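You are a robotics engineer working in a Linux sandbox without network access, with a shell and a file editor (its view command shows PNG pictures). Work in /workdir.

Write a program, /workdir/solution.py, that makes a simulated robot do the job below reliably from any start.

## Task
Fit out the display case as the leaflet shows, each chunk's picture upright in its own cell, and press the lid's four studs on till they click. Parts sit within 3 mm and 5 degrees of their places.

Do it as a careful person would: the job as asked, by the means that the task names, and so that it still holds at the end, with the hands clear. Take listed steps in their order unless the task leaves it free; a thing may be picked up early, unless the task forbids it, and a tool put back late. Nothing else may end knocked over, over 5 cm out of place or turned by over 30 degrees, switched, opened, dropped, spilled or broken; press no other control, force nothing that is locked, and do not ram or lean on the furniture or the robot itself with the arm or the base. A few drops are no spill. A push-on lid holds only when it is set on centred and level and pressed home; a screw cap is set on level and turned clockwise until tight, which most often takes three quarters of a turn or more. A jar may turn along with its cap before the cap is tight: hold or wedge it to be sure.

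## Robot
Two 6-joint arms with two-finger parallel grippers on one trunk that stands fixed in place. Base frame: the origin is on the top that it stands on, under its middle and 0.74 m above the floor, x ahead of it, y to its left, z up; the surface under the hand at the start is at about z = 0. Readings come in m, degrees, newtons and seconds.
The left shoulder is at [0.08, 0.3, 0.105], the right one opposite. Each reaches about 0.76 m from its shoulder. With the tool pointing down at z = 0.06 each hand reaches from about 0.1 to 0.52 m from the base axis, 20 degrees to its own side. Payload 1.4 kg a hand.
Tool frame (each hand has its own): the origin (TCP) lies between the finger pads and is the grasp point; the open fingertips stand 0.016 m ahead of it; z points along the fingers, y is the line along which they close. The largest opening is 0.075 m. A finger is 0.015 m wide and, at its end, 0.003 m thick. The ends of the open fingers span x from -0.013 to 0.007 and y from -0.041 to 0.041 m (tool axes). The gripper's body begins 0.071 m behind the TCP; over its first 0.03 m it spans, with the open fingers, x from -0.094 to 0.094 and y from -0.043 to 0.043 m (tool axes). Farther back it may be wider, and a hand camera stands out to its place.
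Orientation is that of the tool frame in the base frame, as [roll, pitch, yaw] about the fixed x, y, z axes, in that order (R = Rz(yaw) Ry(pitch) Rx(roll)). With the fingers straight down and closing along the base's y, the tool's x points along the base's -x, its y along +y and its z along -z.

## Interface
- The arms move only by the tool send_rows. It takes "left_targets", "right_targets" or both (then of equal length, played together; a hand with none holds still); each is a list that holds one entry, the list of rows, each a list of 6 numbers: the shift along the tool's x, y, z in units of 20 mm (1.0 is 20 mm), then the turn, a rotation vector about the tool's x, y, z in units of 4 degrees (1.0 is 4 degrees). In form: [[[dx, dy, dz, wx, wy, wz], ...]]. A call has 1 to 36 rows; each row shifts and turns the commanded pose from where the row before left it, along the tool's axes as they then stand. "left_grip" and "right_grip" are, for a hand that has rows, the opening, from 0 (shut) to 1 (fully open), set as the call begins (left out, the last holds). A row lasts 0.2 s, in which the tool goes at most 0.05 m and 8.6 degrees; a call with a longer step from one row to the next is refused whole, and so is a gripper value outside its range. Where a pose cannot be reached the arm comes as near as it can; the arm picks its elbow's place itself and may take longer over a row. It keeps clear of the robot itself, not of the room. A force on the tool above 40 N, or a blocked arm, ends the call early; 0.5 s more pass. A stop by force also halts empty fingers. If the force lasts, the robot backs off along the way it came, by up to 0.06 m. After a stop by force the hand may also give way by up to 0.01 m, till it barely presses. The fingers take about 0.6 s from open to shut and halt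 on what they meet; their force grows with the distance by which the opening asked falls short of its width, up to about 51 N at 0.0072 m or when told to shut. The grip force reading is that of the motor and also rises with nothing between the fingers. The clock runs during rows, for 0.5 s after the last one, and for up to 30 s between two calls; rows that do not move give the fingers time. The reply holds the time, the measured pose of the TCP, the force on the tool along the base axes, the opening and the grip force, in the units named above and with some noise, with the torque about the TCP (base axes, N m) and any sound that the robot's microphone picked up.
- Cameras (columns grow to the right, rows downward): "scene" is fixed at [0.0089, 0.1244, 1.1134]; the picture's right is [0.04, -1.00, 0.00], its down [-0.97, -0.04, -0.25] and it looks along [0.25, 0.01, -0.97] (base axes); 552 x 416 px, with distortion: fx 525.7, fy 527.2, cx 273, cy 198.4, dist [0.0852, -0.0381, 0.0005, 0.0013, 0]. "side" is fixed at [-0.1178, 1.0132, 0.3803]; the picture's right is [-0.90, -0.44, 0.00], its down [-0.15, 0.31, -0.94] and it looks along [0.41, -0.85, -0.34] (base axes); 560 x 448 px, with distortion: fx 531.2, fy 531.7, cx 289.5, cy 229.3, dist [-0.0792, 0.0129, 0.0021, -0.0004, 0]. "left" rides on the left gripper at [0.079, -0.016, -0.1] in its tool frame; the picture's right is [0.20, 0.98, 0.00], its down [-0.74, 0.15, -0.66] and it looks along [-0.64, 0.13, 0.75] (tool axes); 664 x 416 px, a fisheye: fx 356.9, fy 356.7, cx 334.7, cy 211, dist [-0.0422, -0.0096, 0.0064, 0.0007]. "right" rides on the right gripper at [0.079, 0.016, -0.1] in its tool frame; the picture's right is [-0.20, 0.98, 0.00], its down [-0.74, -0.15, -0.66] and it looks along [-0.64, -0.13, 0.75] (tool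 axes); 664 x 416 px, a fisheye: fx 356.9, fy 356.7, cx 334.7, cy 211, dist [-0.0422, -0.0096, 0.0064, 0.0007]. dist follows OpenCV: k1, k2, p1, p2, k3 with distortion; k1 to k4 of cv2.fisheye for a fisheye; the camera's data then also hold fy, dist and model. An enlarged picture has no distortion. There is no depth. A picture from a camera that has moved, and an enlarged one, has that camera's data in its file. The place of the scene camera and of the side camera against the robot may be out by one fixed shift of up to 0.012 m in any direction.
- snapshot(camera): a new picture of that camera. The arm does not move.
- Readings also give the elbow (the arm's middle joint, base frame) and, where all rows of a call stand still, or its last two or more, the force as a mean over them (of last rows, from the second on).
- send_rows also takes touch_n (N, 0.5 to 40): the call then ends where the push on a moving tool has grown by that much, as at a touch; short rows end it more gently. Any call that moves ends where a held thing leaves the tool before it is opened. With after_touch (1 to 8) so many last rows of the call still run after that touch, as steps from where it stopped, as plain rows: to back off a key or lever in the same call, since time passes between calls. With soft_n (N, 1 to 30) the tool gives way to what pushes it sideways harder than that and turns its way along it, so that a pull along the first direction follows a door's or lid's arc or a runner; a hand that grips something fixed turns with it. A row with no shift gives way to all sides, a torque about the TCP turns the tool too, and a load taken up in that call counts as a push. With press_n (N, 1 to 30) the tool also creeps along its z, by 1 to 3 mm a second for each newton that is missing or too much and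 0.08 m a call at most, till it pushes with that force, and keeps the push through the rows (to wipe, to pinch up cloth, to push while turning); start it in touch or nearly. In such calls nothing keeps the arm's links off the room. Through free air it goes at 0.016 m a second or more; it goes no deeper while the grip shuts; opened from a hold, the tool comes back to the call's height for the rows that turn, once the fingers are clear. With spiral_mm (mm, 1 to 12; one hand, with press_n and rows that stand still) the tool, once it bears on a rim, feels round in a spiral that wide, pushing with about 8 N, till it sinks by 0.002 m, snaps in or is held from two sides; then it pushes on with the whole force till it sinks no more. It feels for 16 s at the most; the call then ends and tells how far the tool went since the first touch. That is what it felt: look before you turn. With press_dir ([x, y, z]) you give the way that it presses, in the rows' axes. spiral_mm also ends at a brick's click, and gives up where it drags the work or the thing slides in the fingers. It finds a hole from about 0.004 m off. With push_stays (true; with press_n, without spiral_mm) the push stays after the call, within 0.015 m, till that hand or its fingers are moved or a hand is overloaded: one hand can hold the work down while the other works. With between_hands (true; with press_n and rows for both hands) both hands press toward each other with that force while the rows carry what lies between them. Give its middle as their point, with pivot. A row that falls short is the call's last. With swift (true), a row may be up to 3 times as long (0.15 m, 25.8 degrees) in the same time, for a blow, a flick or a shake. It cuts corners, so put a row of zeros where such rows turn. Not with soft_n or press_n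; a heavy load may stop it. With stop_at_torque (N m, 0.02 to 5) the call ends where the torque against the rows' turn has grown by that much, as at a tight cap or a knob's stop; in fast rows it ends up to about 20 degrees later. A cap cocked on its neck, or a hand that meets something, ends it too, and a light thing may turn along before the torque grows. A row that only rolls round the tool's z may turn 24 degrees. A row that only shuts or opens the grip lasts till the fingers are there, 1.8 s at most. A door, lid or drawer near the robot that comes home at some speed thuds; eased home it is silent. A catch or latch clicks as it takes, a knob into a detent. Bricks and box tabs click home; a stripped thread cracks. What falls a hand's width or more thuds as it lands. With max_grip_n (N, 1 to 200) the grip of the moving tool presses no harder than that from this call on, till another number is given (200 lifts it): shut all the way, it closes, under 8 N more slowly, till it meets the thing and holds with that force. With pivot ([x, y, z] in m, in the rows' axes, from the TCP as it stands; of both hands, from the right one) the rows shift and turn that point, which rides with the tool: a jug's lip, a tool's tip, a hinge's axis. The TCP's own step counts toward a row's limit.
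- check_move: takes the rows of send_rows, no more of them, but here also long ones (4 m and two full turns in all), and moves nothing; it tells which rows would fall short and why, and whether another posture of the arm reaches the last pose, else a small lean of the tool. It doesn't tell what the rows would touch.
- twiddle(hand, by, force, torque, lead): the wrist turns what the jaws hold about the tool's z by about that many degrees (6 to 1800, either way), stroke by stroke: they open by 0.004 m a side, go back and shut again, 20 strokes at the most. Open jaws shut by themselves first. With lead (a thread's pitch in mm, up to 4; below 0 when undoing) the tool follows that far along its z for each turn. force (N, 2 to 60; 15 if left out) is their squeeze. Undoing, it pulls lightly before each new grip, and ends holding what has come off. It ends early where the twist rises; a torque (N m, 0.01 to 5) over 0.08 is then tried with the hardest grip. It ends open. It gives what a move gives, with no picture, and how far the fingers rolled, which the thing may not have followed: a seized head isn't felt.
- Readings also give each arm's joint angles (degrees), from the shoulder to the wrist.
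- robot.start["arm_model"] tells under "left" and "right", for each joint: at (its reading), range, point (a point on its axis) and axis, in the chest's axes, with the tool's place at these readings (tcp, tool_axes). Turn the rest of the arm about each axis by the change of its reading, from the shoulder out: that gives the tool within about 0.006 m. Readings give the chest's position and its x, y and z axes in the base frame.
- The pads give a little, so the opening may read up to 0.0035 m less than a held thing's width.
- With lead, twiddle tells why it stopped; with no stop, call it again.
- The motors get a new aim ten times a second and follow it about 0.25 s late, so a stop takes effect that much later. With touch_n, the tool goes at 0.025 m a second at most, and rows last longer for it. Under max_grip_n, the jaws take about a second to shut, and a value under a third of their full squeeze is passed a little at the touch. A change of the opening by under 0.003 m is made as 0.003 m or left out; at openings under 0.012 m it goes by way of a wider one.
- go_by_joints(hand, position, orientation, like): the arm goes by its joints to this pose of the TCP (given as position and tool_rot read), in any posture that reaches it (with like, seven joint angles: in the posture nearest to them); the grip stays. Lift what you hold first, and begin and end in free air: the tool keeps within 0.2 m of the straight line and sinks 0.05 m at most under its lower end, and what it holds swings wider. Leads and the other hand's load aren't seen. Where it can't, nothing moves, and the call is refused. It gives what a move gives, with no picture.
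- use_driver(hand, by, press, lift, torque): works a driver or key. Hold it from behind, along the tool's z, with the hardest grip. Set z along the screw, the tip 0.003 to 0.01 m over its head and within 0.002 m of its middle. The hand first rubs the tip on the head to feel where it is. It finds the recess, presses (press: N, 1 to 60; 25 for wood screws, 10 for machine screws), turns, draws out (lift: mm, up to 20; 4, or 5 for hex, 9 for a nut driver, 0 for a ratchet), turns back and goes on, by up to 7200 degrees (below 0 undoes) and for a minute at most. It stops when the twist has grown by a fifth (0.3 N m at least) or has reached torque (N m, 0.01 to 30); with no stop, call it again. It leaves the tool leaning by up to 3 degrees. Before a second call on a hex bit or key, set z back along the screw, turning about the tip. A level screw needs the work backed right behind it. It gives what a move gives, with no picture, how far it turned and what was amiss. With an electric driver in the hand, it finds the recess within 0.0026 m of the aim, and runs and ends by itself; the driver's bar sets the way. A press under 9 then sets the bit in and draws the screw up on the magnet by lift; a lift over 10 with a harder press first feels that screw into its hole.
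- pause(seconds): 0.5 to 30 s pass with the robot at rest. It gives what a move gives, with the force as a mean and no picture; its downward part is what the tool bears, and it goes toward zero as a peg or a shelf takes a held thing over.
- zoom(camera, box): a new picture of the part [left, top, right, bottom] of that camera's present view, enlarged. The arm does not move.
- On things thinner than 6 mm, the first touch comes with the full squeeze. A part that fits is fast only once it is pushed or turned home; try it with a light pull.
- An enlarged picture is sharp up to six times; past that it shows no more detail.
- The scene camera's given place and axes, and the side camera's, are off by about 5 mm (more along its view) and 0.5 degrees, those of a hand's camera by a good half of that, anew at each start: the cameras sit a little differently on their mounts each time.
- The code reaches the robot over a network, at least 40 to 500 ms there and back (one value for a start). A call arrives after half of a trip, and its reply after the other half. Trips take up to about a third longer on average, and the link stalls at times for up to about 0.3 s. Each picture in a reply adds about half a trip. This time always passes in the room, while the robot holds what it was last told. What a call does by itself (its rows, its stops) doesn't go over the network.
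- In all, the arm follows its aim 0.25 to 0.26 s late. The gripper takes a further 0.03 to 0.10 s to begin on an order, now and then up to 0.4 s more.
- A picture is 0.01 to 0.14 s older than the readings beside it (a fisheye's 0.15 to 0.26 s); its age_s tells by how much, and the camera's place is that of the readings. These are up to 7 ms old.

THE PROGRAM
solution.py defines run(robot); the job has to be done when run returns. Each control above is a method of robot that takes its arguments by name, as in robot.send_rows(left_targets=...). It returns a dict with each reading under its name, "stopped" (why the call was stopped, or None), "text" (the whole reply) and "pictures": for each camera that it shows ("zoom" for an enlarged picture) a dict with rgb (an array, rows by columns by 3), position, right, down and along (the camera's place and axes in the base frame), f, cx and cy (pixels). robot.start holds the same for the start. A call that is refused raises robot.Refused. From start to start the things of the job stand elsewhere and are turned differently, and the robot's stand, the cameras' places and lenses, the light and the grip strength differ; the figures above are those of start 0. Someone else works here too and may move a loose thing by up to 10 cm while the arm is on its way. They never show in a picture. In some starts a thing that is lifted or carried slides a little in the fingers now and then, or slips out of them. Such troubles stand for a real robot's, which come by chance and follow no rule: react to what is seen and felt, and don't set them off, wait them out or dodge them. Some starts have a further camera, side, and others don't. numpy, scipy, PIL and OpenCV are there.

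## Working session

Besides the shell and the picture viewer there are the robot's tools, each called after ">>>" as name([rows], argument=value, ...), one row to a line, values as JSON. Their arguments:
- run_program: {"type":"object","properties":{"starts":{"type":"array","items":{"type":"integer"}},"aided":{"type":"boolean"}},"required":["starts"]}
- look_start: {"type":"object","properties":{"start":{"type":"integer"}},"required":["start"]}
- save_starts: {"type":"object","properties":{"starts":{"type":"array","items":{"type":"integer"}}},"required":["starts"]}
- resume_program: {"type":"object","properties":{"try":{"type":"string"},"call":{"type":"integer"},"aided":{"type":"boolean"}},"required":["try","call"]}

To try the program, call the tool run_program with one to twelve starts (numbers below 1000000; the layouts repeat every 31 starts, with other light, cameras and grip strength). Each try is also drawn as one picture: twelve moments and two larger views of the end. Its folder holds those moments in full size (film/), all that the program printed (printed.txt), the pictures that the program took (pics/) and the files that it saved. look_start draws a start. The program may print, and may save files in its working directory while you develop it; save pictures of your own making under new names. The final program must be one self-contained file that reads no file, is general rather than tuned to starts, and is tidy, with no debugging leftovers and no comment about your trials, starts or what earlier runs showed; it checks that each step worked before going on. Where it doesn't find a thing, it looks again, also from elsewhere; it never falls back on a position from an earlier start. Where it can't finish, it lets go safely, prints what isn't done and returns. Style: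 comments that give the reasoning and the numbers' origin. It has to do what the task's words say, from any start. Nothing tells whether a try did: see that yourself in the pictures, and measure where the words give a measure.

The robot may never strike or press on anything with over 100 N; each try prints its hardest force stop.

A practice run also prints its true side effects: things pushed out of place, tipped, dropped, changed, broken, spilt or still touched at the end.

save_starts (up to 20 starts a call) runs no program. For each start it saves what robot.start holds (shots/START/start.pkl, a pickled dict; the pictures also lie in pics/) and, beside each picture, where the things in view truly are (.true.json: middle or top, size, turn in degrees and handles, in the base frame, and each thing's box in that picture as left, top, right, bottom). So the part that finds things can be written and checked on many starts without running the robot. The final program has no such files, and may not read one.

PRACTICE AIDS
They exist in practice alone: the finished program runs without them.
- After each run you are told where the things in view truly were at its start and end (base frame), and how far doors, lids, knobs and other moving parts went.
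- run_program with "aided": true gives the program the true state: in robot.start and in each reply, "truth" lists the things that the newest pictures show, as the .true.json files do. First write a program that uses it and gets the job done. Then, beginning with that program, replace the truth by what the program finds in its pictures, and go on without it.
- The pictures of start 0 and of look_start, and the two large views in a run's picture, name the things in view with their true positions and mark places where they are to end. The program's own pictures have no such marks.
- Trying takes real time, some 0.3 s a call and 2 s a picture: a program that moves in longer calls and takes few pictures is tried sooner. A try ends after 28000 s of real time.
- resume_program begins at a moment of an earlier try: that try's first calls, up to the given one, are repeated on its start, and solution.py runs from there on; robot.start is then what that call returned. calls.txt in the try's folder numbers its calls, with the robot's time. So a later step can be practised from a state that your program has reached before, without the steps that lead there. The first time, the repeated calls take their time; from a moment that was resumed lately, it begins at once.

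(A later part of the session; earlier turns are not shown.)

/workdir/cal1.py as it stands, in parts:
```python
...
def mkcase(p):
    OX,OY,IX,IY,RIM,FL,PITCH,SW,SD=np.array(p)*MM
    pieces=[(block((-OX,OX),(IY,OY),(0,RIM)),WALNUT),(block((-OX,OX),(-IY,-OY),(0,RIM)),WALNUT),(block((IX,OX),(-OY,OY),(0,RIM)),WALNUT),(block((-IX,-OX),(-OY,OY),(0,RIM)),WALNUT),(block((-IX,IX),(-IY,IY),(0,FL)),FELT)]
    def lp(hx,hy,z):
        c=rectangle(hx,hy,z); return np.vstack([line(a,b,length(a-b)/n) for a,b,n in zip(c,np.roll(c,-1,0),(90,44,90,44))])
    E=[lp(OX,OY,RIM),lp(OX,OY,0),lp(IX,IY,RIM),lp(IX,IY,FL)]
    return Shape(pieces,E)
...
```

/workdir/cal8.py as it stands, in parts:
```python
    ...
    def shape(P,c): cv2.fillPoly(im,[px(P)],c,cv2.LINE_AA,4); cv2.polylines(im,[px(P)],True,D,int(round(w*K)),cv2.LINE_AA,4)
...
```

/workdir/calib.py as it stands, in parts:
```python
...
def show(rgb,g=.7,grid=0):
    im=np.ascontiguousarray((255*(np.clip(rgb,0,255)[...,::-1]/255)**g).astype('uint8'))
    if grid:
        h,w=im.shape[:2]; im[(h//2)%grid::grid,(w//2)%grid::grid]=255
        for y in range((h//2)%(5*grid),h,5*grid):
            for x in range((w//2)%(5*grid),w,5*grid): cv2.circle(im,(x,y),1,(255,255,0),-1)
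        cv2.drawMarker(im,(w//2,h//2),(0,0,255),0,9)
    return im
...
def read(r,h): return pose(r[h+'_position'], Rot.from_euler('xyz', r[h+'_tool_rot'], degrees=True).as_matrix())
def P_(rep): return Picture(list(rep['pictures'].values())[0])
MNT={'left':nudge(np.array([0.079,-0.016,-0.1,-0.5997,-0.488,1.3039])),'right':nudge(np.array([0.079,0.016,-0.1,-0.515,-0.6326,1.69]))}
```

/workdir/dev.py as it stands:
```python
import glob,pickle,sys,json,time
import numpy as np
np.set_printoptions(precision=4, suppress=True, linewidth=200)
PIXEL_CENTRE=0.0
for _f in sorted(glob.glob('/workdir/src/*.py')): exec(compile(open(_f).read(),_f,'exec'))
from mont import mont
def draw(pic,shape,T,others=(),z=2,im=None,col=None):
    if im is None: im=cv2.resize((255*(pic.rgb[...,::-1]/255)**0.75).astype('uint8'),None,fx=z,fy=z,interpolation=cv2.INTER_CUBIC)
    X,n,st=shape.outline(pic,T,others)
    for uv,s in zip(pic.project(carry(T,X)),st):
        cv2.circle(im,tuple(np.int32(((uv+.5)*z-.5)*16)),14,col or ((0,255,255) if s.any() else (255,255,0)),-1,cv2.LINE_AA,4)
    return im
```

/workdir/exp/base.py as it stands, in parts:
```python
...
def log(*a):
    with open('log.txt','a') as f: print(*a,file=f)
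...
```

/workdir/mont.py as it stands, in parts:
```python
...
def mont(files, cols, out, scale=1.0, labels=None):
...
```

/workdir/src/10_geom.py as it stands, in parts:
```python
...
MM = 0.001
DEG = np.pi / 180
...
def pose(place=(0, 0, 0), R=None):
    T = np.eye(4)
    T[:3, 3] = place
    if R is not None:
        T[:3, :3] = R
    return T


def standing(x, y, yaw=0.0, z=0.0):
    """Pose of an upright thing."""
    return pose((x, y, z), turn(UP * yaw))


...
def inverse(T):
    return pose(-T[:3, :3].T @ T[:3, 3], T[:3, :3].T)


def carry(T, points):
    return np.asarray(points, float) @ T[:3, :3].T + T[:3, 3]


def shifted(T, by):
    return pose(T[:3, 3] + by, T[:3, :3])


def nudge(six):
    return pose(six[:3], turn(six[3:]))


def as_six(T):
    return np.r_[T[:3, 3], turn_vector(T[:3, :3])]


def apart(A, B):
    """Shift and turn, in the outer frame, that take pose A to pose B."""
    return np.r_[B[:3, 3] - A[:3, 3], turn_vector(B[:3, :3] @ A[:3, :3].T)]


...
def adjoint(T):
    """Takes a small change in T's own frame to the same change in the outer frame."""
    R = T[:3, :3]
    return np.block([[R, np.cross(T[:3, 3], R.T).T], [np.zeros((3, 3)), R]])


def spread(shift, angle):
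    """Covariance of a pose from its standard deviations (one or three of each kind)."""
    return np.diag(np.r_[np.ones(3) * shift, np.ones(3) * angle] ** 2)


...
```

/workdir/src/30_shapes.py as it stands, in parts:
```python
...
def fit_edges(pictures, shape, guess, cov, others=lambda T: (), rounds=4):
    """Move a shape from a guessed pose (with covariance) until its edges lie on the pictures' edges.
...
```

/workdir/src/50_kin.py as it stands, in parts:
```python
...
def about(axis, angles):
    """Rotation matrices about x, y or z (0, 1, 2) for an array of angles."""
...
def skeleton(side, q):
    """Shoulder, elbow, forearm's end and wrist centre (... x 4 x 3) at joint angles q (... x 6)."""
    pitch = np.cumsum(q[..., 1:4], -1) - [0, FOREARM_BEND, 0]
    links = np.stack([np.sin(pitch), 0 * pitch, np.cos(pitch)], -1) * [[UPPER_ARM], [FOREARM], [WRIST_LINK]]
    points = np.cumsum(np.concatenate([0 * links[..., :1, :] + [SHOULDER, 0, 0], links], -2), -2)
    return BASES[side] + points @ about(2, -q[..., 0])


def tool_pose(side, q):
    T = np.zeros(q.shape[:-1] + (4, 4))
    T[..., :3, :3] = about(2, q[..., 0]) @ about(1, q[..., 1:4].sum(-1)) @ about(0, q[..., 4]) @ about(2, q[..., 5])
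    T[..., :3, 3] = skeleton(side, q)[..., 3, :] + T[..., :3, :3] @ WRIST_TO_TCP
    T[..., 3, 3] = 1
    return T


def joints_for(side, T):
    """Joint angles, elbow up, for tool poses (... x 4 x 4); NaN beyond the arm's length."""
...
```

```bash
cd /workdir && cat > k2.py <<'E'
from calib import *
from cal1 import mkcase
U=np.r_[[MM]*3,[DEG]*3]
C=mkcase([146,72,133.1,59.1,35.5,7.6,68,3.5,5])
data={}
for s in (18,21,29):
    S,L=pickle.load(open(f'runs/006_start{s}/log.pkl','rb')); t=S['truth'][0]; W=standing(*t['centre'][:2],t['yaw']*DEG); data[s]=[W,[]]
    for tag,r,rep,cmd in L:
        if tag!='hand': continue
        pic=P_(rep); G=inverse(pic.T)@W; A=adjoint(inverse(G)); f=fit_edges([pic],C,G,A@spread(.008,2.5*DEG)@A.T); f=fit_edges([pic],C,f.T,A@spread(.002,.5*DEG)@A.T)
        data[s][1].append((joints_for('left',read(r,'left')),f.T,f.cov,f.share,np.array(r['left_contact_force']),np.array(r['left_ft_torque'])))
pickle.dump(data,open('v/k2.pkl','wb'))
E
python k2.py; cat > k3.py <<'E'
from calib import *
U=np.r_[[MM]*3,[DEG]*3]
data=pickle.load(open('v/k2.pkl','rb'))
def grav(q):
    def E(q):
        k=skeleton('left',q); T=tool_pose('left',q)
        return 9.81*(1.3*(k[0,2]+k[1,2])/2+.9*(k[1,2]+k[2,2])/2+.45*k[2,2]+.4*k[3,2]+1.0*carry(T,[-.0445,0,-.09])[2])
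    return -np.array([(E(q+1e-5*e)-E(q))/1e-5 for e in np.eye(6)])
for s,(W,obs) in data.items():
  G=np.array([grav(o[0]) for o in obs]); Q=np.array([o[0] for o in obs]); 
  Bk=np.zeros_like(Q)
  for i in range(1,len(Q)): Bk[i]=np.clip(Bk[i-1]+(Q[i]-Q[i-1])/(.3*DEG),-1,1)
  for mode in ('off','off+g','off+g+b'):
    def res(x,raw=False):
        out=[]
        for (q,T,cov,*_),g,b in list(zip(obs,G,Bk))[2:]:
            d=x[:6]*DEG+x[15:21]*DEG*g*('+g' in mode)+x[21:27]*DEG*b*('+b' in mode)
            tool=tool_pose('left',q+d); M=MNT['left']@nudge(x[6:12]*U); Wc=W@standing(x[12]*MM,x[13]*MM,x[14]*DEG)
            e=as_six(inverse(inverse(tool@M)@Wc)@T)
            A=adjoint(inverse(Wc)@tool)
            out.append(apart(tool,Wc@inverse(T)@inverse(M))/U if raw else np.linalg.solve(np.linalg.cholesky(cov*2+A@spread(.3*MM,.1*DEG)@A.T),e))
        return np.array(out) if raw else np.r_[np.ravel(out),x/np.r_[[2]*6,1.3,1.3,4,[.3]*3,.3,.3,.3,[.3]*3,[1]*3,[.5]*6]]
    r=least_squares(res,np.zeros(27)); x=r.x
    print(s,mode,'cost %.0f'%r.cost,'res',res(x,1).std(0).round(2),'\n   off',x[:6].round(2),'mnt',x[6:12].round(1),'g',x[15:21].round(2),'b',x[21:].round(2))
print(G.mean(0),G.std(0)); print(res(x,1).round(2))
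E
python k3.py
```

```text
18 off cost 78 res [0.54 0.66 0.31 0.13 0.15 0.14] 
   off [ 0.26  0.16 -0.11  0.44 -0.17 -1.19] mnt [ 1.2 -0.5  0.3 -0.4 -0.1 -0.3] g [0. 0. 0. 0. 0. 0.] b [0. 0. 0. 0. 0. 0.]
18 off+g cost 53 res [0.3  0.62 0.24 0.14 0.13 0.14] 
   off [ 0.23 -0.2  -1.83  0.45 -0.2  -1.18] mnt [ 1.2 -0.6  0.5 -0.4 -0.2 -0.4] g [-0.    0.04  0.32  0.7   0.64  0.  ] b [0. 0. 0. 0. 0. 0.]
18 off+g+b cost 27 res [0.23 0.55 0.2  0.13 0.11 0.08] 
   off [ 0.25 -0.08 -2.09  0.59 -0.21 -1.36] mnt [ 1.2 -1.   0.9 -0.4 -0.1 -0.3] g [0.   0.03 0.32 0.74 0.59 0.  ] b [-0.09  0.   -0.01 -0.05 -0.08 -0.09]
21 off cost 189 res [0.48 1.45 0.54 0.17 0.25 0.13] 
   off [-0.8   0.86 -0.51  1.01 -2.82  0.95] mnt [-1.3 -0.8  0.6  0.  -0.2  0. ] g [0. 0. 0. 0. 0. 0.] b [0. 0. 0. 0. 0. 0.]
21 off+g cost 159 res [0.36 1.44 0.47 0.17 0.21 0.13] 
   off [-0.82  1.3  -2.71  0.95 -2.84  0.97] mnt [-1.3 -0.6  0.3  0.  -0.3  0. ] g [ 0.   -0.05  0.39  0.5   0.31  0.  ] b [0. 0. 0. 0. 0. 0.]
21 off+g+b cost 73 res [0.28 0.85 0.46 0.14 0.17 0.15] 
   off [-0.78  1.67 -3.11  1.11 -2.82  0.75] mnt [-1.3 -1.1  0.4 -0.  -0.2  0. ] g [-0.   -0.06  0.39  0.52 -1.24  0.  ] b [-0.15  0.   -0.   -0.07 -0.21 -0.04]
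29 off cost 82 res [0.56 0.59 0.45 0.15 0.16 0.1 ] 
   off [ 0.57 -0.08  0.59 -0.72  1.63  1.16] mnt [-1.8  0.6  3.4  0.3 -0.3  0.1] g [0. 0. 0. 0. 0. 0.] b [0. 0. 0. 0. 0. 0.]
29 off+g cost 54 res [0.3  0.65 0.35 0.14 0.12 0.1 ] 
   off [ 0.56 -0.7  -1.35 -0.69  1.6   1.19] mnt [-1.8  0.4  3.8  0.3 -0.3  0. ] g [0.   0.07 0.36 0.62 0.54 0.  ] b [0. 0. 0. 0. 0. 0.]
29 off+g+b cost 42 res [0.27 0.64 0.31 0.14 0.11 0.08] 
   off [ 0.57 -0.71 -1.42 -0.59  1.62  1.03] mnt [-1.8  0.   4.   0.4 -0.3  0.1] g [0.   0.07 0.34 0.67 0.07 0.  ] b [-0.01 -0.01 -0.01 -0.09 -0.05 -0.09]
[ 0.      7.4036  5.6379  0.      0.0015 -0.    ] [0.     0.9327 0.0859 0.121  0.0169 0.    ]
[[ 0.08 -0.36  0.23  0.   -0.07  0.05]
 [ 0.43  0.28 -0.15  0.05  0.05  0.01]
 [ 0.42  0.22 -0.14  0.14  0.13  0.09]
 [-0.52 -1.17 -0.56  0.27 -0.06 -0.01]
 [-0.1  -0.89 -0.17  0.12 -0.04 -0.09]
 [ 0.01  1.7   0.11 -0.09 -0.05  0.06]
 [-0.35 -0.31 -0.26  0.12 -0.03  0.01]
 [-0.   -0.02  0.06  0.1   0.01 -0.04]
 [ 0.33  0.35 -0.22 -0.28 -0.29 -0.12]
 [ 0.33 -0.34 -0.63  0.21 -0.1  -0.  ]
 [ 0.15  0.15  0.46  0.11  0.19  0.19]
 [-0.22 -0.46  0.51 -0.05  0.06  0.05]
 [-0.11 -0.57  0.22  0.04 -0.04  0.04]
 [ 0.19 -0.06 -0.34  0.11  0.08  0.01]
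 [-0.04 -0.88  0.05  0.13 -0.05  0.01]
 [-0.23 -0.16  0.02 -0.17 -0.19 -0.11]]
```

```bash
cd /workdir && cat > exp/e1.py <<'E'
import pickle
from scipy.spatial.transform import Rotation as Rot
def read(r,h): return pose(r[h+'_position'], Rot.from_euler('xyz', r[h+'_tool_rot'], degrees=True).as_matrix())
def run(robot):
    h='left'; r=robot.start; cmd=read(r,h); L=[]
    c=r['truth'][0]; 
    def send(poses,tag,pic=False,**kw):
        nonlocal cmd,r
        rows=[]
        for T in poses:
            rows.append((as_six(inverse(cmd)@T)/np.r_[[.02]*3,[4*DEG]*3]).tolist()); cmd=T
        if tag=='chk':
            L.append((tag,robot.check_move(left_targets=[rows]),cmd,None)); return
        r=robot.send_rows(left_targets=[rows],**kw); L.append((tag,r,cmd,robot.snapshot(camera=h) if pic else None))
    def to(T,n):
        a,b=joints_for(h,cmd),joints_for(h,T); return list(tool_pose(h,np.linspace(a,b,n+1)[1:]))+[T,T]
    H=pose((c['centre'][0]+.02,c['centre'][1],.085),about(2,-.4)@about(1,np.pi))
    send(to(H,20),'home',True)
    q0=joints_for(h,H)
    for ax in range(3):
        for d in [.4]*6+[-.4]*12+[.4]*6:
            send([shifted(cmd,np.eye(3)[ax]*d*MM)]*2,'step%d'%ax,ax==1)
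    for k in range(4): send([cmd]*5,'wait')
    rng=np.random.default_rng(0)
    for mode in range(3):
        for k in range(6):
            send(to(tool_pose(h,q0+rng.choice([-1,1],6)*1.*DEG),2),'away')
            amps={0:[],1:np.linspace(.7,.05,14),2:np.repeat(np.linspace(.55,.1,10),2)}[mode]
            sg=[(-1)**(i//mode) for i in range(len(amps))]
            send(to(H,2)+[tool_pose(h,q0+a*s*DEG*np.array([1,1,-1,1,1,1])) for a,s in zip(amps,sg)]+[H,H],'back%d'%mode,True)
    keep=cmd
    send([shifted(H,(0,0,.02)),shifted(H,(.4,0,.02)),shifted(H,(-.3,.1,.02))],'chk'); cmd=keep
    send([shifted(H,(0,0,.02))],'chk'); cmd=keep
    pickle.dump((robot.start,L),open('log.pkl','wb'))
E
cat src/10_geom.py src/50_kin.py exp/e1.py > solution.py
```

```text
(no output)
```

>>> run_program(starts=[21], aided=true)

```text
start 21: the program ran to its end; ended at 187 s after 158 calls; force stops 0; side effects: none; picture: runs/009_start21/film.png
truly, at the start (base frame, m): display case middle [0.35, 0.204, 0.024], turned -92.0 degrees; long divider middle [0.393, 0.543, 0.019], turned -88.0 degrees; short divider middle [0.297, 0.539, 0.019], turned -88.0 degrees; short divider middle [0.329, 0.54, 0.019], turned -88.0 degrees; short divider middle [0.361, 0.542, 0.019], turned -88.0 degrees; red painted chunk middle [0.172, -0.129, 0.01], turned -131.0 degrees; yellow painted chunk middle [0.142, 0.211, 0.01], turned -62.0 degrees; blue painted chunk middle [0.288, -0.194, 0.01], turned -143.0 degrees; pink painted chunk middle [0.105, 0.088, 0.01], turned -15.0 degrees; green painted chunk middle [0.455, 0.019, 0.01], turned 158.0 degrees; black painted chunk middle [0.358, -0.122, 0.01], turned -55.0 degrees; orange painted chunk middle [0.293, -0.019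, 0.01], turned -67.0 degrees; purple painted chunk middle [0.231, 0.253, 0.01], turned -163.0 degrees; clear lid middle [0.528, -0.184, 0.012], turned -114.0 degrees; press stud middle [0.197, 0.352, 0.008], turned -89.0 degrees; press stud middle [0.457, 0.424, 0.008], turned 108.0 degrees
truly, at the end (base frame, m): display case middle [0.35, 0.204, 0.024], turned -92.0 degrees; long divider middle [0.393, 0.543, 0.019], turned -88.0 degrees; short divider middle [0.297, 0.539, 0.019], turned -88.0 degrees; short divider middle [0.329, 0.54, 0.019], turned -88.0 degrees; short divider middle [0.361, 0.542, 0.019], turned -88.0 degrees; red painted chunk middle [0.172, -0.129, 0.01], turned -131.0 degrees; yellow painted chunk middle [0.142, 0.211, 0.01], turned -62.0 degrees; blue painted chunk middle [0.288, -0.194, 0.01], turned -143.0 degrees; pink painted chunk middle [0.105, 0.088, 0.01], turned -15.0 degrees; green painted chunk middle [0.455, 0.019, 0.01], turned 158.0 degrees; black painted chunk middle [0.358, -0.122, 0.01], turned -55.0 degrees; orange painted chunk middle [0.293, -0.019, 0.01], turned -67.0 degrees; purple painted chunk middle [0.231, 0.253, 0.01], turned -163.0 degrees; clear lid middle [0.528, -0.184, 0.012], turned -114.0 degrees; press stud middle [0.197, 0.352, 0.008], turned -89.0 degrees; press stud middle [0.457, 0.424, 0.008], turned 108.0 degrees
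```

```bash
cd /workdir && cat > k4.py <<'E'
from calib import *
from cal1 import mkcase
U=np.r_[[MM]*3,[DEG]*3]
C=mkcase([146,72,133.1,59.1,35.5,7.6,68,3.5,5])
S,L=pickle.load(open('runs/009_start21/log.pkl','rb')); t=S['truth'][0]; W=standing(*t['centre'][:2],t['yaw']*DEG); H=L[0][2]; G=None;T0=None; out={}
for tag,r,cmd,rep in L:
    if tag=='chk': print(r); continue
    T=read(r,'left'); row=list(apart(H,cmd)[:3]/MM)+list(apart(H,T)/U)+list((joints_for('left',cmd)-joints_for('left',T))/DEG)
    if rep:
        pic=P_(rep)
        if G is None: G=inverse(pic.T)@W; A=adjoint(inverse(G)); G=fit_edges([pic],C,G,A@spread(.008,2.5*DEG)@A.T).T
        f=fit_edges([pic],C,G,A@spread(.003,.7*DEG)@A.T); X=W@inverse(f.T)@inverse(MNT['left'])
        if T0 is None: T0=X; d0=apart(H,T)
        row+=list((apart(T0,X)+d0)/U)
    out.setdefault(tag,[]).append(row)
np.set_printoptions(precision=1,linewidth=220)
for ax in range(3):
    a=np.array(out['step%d'%ax]); print('cmd ',a[:,ax]); print('read',a[:,3+ax])
    if ax==1: print('true',a[:,16])
print(np.array(out['wait'])[:,3:9])
np.set_printoptions(precision=2)
for m in range(3):
    a=np.array(out['back%d'%m]); print(m,'read',a[:,3:9].mean(0),a[:,3:9].std(0),'lag sd',a[:,9:15].std(0),'\n   true',a[:,15:].mean(0),a[:,15:].std(0))
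print(L[5][1]['text'])
E
python k4.py
```

```text
{'stopped': None, 'text': 'left hand would fall short: row 2, 3 (row 2: joint 4 at its end (1 is at the shoulder); short by 0.307 m and 0.0 degrees; no clear posture reaches the last pose from here)', 'left hand would fall short': 'row 2, 3 (row 2: joint 4 at its end (1 is at the shoulder); short by 0.307 m and 0.0 degrees; no clear posture reaches the last pose from here)', 'truth': [{'name': 'display case', 'centre': [0.35, 0.204, 0.024], 'size': [0.292, 0.144, 0.047], 'yaw': -92.0, 'tilt': 0, 'foot_top_z': [0.0, 0.047]}, {'name': 'long divider', 'centre': [0.393, 0.543, 0.019], 'size': [0.275, 0.006, 0.028], 'yaw': -88.0, 'tilt': 0, 'foot_top_z': [0.005, 0.033]}, {'name': 'short divider', 'centre': [0.297, 0.539, 0.019], 'size': [0.127, 0.006, 0.028], 'yaw': -88.0, 'tilt': 0, 'foot_top_z': [0.005, 0.033]}, {'name': 'short divider', 'centre': [0.329, 0.54, 0.019], 'size': [0.127, 0.006, 0.028], 'yaw': -88.0, 'tilt': 0, 'foot_top_z': [0.005, 0.033]}, {'name': 'short divider', 'centre': [0.361, 0.542, 0.019], 'size': [0.127, 0.006, 0.028], 'yaw': -88.0, 'tilt': 0, 'foot_top_z': [0.005, 0.033]}, {'name': 'red painted chunk', 'centre': [0.172, -0.129, 0.01], 'size': [0.034, 0.03, 0.019], 'yaw': -131.0, 'tilt': 0, 'foot_top_z': [0.0, 0.019]}, {'name': 'yellow painted chunk', 'centre': [0.142, 0.211, 0.01], 'size': [0.034, 0.03, 0.019], 'yaw': -62.0, 'tilt': 0, 'foot_top_z': [0.0, 0.019]}, {'name': 'blue painted chunk', 'centre': [0.288, -0.194, 0.01], 'size': [0.034, 0.03, 0.019], 'yaw': -143.0, 'tilt': 0, 'foot_top_z': [0.0, 0.019]}, {'name': 'pink painted chunk', 'centre': [0.105, 0.088, 0.01], 'size': [0.034, 0.03, 0.019], 'yaw': -15.0, 'tilt': 0, 'foot_top_z': [0.0, 0.019]}, {'name': 'green painted chunk', 'centre': [0.455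, 0.019, 0.01], 'size': [0.034, 0.03, 0.019], 'yaw': 158.0, 'tilt': 0, 'foot_top_z': [0.0, 0.019]}, {'name': 'black painted chunk', 'centre': [0.358, -0.122, 0.01], 'size': [0.034, 0.03, 0.019], 'yaw': -55.0, 'tilt': 0, 'foot_top_z': [0.0, 0.019]}, {'name': 'orange painted chunk', 'centre': [0.293, -0.019, 0.01], 'size': [0.034, 0.03, 0.019], 'yaw': -67.0, 'tilt': 0, 'foot_top_z': [0.0, 0.019]}, {'name': 'purple painted chunk', 'centre': [0.231, 0.253, 0.01], 'size': [0.034, 0.03, 0.019], 'yaw': -163.0, 'tilt': 0, 'foot_top_z': [0.0, 0.019]}, {'name': 'clear lid', 'centre': [0.528, -0.184, 0.012], 'size': [0.298, 0.15, 0.023], 'yaw': -114.0, 'tilt': 0, 'foot_top_z': [0.0, 0.023]}, {'name': 'press stud', 'centre': [0.197, 0.352, 0.008], 'size': [0.016, 0.016, 0.016], 'yaw': -89.0, 'tilt': 0, 'foot_top_z': [0.0, 0.016]}, {'name': 'press stud', 'centre': [0.457, 0.424, 0.008], 'size': [0.016, 0.016, 0.016], 'yaw': 108.0, 'tilt': 0, 'foot_top_z': [0.0, 0.016]}], 'pictures': {}}
{'stopped': None, 'text': 'every row is in reach', 'every row is in reach': '', 'truth': [{'name': 'display case', 'centre': [0.35, 0.204, 0.024], 'size': [0.292, 0.144, 0.047], 'yaw': -92.0, 'tilt': 0, 'foot_top_z': [0.0, 0.047]}, {'name': 'long divider', 'centre': [0.393, 0.543, 0.019], 'size': [0.275, 0.006, 0.028], 'yaw': -88.0, 'tilt': 0, 'foot_top_z': [0.005, 0.033]}, {'name': 'short divider', 'centre': [0.297, 0.539, 0.019], 'size': [0.127, 0.006, 0.028], 'yaw': -88.0, 'tilt': 0, 'foot_top_z': [0.005, 0.033]}, {'name': 'short divider', 'centre': [0.329, 0.54, 0.019], 'size': [0.127, 0.006, 0.028], 'yaw': -88.0, 'tilt': 0, 'foot_top_z': [0.005, 0.033]}, {'name': 'short divider', 'centre': [0.361, 0.542, 0.019], 'size': [0.127, 0.006, 0.028], 'yaw': -88.0, 'tilt': 0, 'foot_top_z': [0.005, 0.033]},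 {'name': 'red painted chunk', 'centre': [0.172, -0.129, 0.01], 'size': [0.034, 0.03, 0.019], 'yaw': -131.0, 'tilt': 0, 'foot_top_z': [0.0, 0.019]}, {'name': 'yellow painted chunk', 'centre': [0.142, 0.211, 0.01], 'size': [0.034, 0.03, 0.019], 'yaw': -62.0, 'tilt': 0, 'foot_top_z': [0.0, 0.019]}, {'name': 'blue painted chunk', 'centre': [0.288, -0.194, 0.01], 'size': [0.034, 0.03, 0.019], 'yaw': -143.0, 'tilt': 0, 'foot_top_z': [0.0, 0.019]}, {'name': 'pink painted chunk', 'centre': [0.105, 0.088, 0.01], 'size': [0.034, 0.03, 0.019], 'yaw': -15.0, 'tilt': 0, 'foot_top_z': [0.0, 0.019]}, {'name': 'green painted chunk', 'centre': [0.455, 0.019, 0.01], 'size': [0.034, 0.03, 0.019], 'yaw': 158.0, 'tilt': 0, 'foot_top_z': [0.0, 0.019]}, {'name': 'black painted chunk', 'centre': [0.358, -0.122, 0.01], 'size': [0.034, 0.03, 0.019], 'yaw': -55.0, 'tilt': 0, 'foot_top_z': [0.0, 0.019]}, {'name': 'orange painted chunk', 'centre': [0.293, -0.019, 0.01], 'size': [0.034, 0.03, 0.019], 'yaw': -67.0, 'tilt': 0, 'foot_top_z': [0.0, 0.019]}, {'name': 'purple painted chunk', 'centre': [0.231, 0.253, 0.01], 'size': [0.034, 0.03, 0.019], 'yaw': -163.0, 'tilt': 0, 'foot_top_z': [0.0, 0.019]}, {'name': 'clear lid', 'centre': [0.528, -0.184, 0.012], 'size': [0.298, 0.15, 0.023], 'yaw': -114.0, 'tilt': 0, 'foot_top_z': [0.0, 0.023]}, {'name': 'press stud', 'centre': [0.197, 0.352, 0.008], 'size': [0.016, 0.016, 0.016], 'yaw': -89.0, 'tilt': 0, 'foot_top_z': [0.0, 0.016]}, {'name': 'press stud', 'centre': [0.457, 0.424, 0.008], 'size': [0.016, 0.016, 0.016], 'yaw': 108.0, 'tilt': 0, 'foot_top_z': [0.0, 0.016]}], 'pictures': {}}
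cmd  [ 0.4  0.8  1.2  1.6  2.   2.4  2.   1.6  1.2  0.8  0.4  0.  -0.4 -0.8 -1.2 -1.6 -2.  -2.4 -2.  -1.6 -1.2 -0.8 -0.4  0. ]
read [-1.4 -0.4 -0.4 -0.4  1.1  2.2  2.2  2.1  2.1  0.8  0.1  0.1 -0.8 -0.8 -1.4 -2.8 -3.3 -3.3 -3.  -2.4 -2.1 -2.  -2.  -0.7]
cmd  [ 0.4  0.8  1.2  1.6  2.   2.4  2.   1.6  1.2  0.8  0.4  0.  -0.4 -0.8 -1.2 -1.6 -2.  -2.4 -2.  -1.6 -1.2 -0.8 -0.4  0. ]
read [-0.8 -0.3 -0.3  0.2  1.5  1.5  1.3  0.4  0.4  0.8  0.4  0.4 -0.7 -1.7 -1.7 -2.5 -2.6 -2.6 -2.6 -2.6 -2.2 -1.3 -1.1 -1.1]
true [-0.3 -0.3 -0.2 -0.1  1.   1.   0.9  1.   0.8  0.9  0.7  0.7  0.3 -0.3 -0.3 -1.  -1.1 -1.1 -1.  -1.1 -1.  -1.  -0.9 -0.9]
cmd  [ 0.4  0.8  1.2  1.6  2.   2.4  2.   1.6  1.2  0.8  0.4  0.  -0.4 -0.8 -1.2 -1.6 -2.  -2.4 -2.  -1.6 -1.2 -0.8 -0.4  0. ]
read [-0.2 -0.2 -0.2 -0.2  1.1  1.7  1.7  1.4  1.4  0.4  0.4  0.4  0.3 -0.2 -1.4 -2.1 -2.1 -2.4 -2.3 -2.3 -2.1 -2.  -1.5 -1.3]
[[-0.3 -0.9 -1.3 -0.   0.2 -0.1]
 [-0.3 -0.9 -1.3 -0.   0.2 -0.1]
 [-0.3 -0.9 -1.3 -0.   0.2 -0.1]
 [-0.3 -0.9 -1.3 -0.   0.2 -0.1]]
0 read [-0.97  0.02 -0.78 -0.04  0.07 -0.13] [0.65 0.81 1.34 0.13 0.28 0.35] lag sd [0.12 0.29 0.07 0.14 0.17 0.26] 
   true [-0.69  0.75 -0.85  0.02  0.08 -0.01] [0.82 1.47 1.61 0.15 0.29 0.48]
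1 read [-1.02  0.62 -1.72  0.07  0.04 -0.18] [0.37 0.24 0.57 0.06 0.09 0.06] lag sd [0.05 0.12 0.13 0.12 0.05 0.06] 
   true [-0.93  1.15 -1.93  0.15  0.06 -0.08] [0.51 0.2  0.56 0.06 0.1  0.05]
2 read [-0.9   0.23 -3.15  0.07  0.   -0.17] [0.63 0.33 0.74 0.08 0.11 0.09] lag sd [0.04 0.12 0.3  0.2  0.07 0.1 ] 
   true [-0.62  0.88 -3.26  0.14 -0.   -0.08] [0.7  0.32 0.73 0.08 0.13 0.11]
clock: 10.1
left_position: [0.3711, 0.2035, 0.0863]
left_tool_rot: [-179.9, -0.1, 156.9]
left_contact_force: [-1.8, 0.3, 0.3]
left_ft_torque: [-0.03, 0.01, 0.02]
left_finger_gap: 0.0751
left_grip_force: 0.1
left_joint angles: [17.9, 21.9, 0.0, 87.2, 71.0, 89.9, -5.2]
left_elbow: [0.173, 0.264, 0.3501]
right_position: [0.3991, -0.2987, 0.1309]
right_tool_rot: [-179.9, 0.4, 179.7]
right_contact_force: [-0.3, 0.8, -0.1]
right_ft_torque: [0.03, 0.0, -0.03]
right_finger_gap: 0.0751
right_grip_force: 0.0
right_joint angles: [0.2, 24.8, 0.0, 72.8, 82.0, 90.1, 0.6]
right_elbow: [0.191, -0.2989, 0.3449]
left joints allow a turn about the tool's z of: [110.0, -130.0]
chest position: [0.0001, -0.0001, 0.105]
chest axes: [[1.0, 0.0, 0.0], [0.0, 1.0, 0.0], [0.0, 0.0, 1.0]]
```

```bash
cd /workdir
python - <<'E'
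from calib import *
S,L=pickle.load(open('runs/007_start18/log.pkl','rb'))
print([l[0] for l in L])
T=pickle.load(open('v/chunks.pkl','rb'))
ims=[cv2.resize(show(T[n][0],.7,10),(332,332),interpolation=cv2.INTER_AREA) for n in T]
mont(ims,4,'v/a.png')
sel=[i for i,l in enumerate(L) if l[0] in('lid','stud')]
ims=[show(P_(L[i][2]).rgb,.8) for i in sorted(set(sel+[i-1 for i in sel]))]
mont([cv2.resize(i,(int(i.shape[1]*330/i.shape[0]),330),interpolation=cv2.INTER_AREA) for i in ims],3,'v/b.png')
E
```

```text
['hand', 'stud', 'hand', 'notch', 'notch', 'hand', 'slot', 'slot', 'slot', 'hand', 'slot', 'slot', 'hand', 'slot', 'hand', 'lid', 'lid', 'lid', 'hand', 'lid', 'hand', 'chunk']
```

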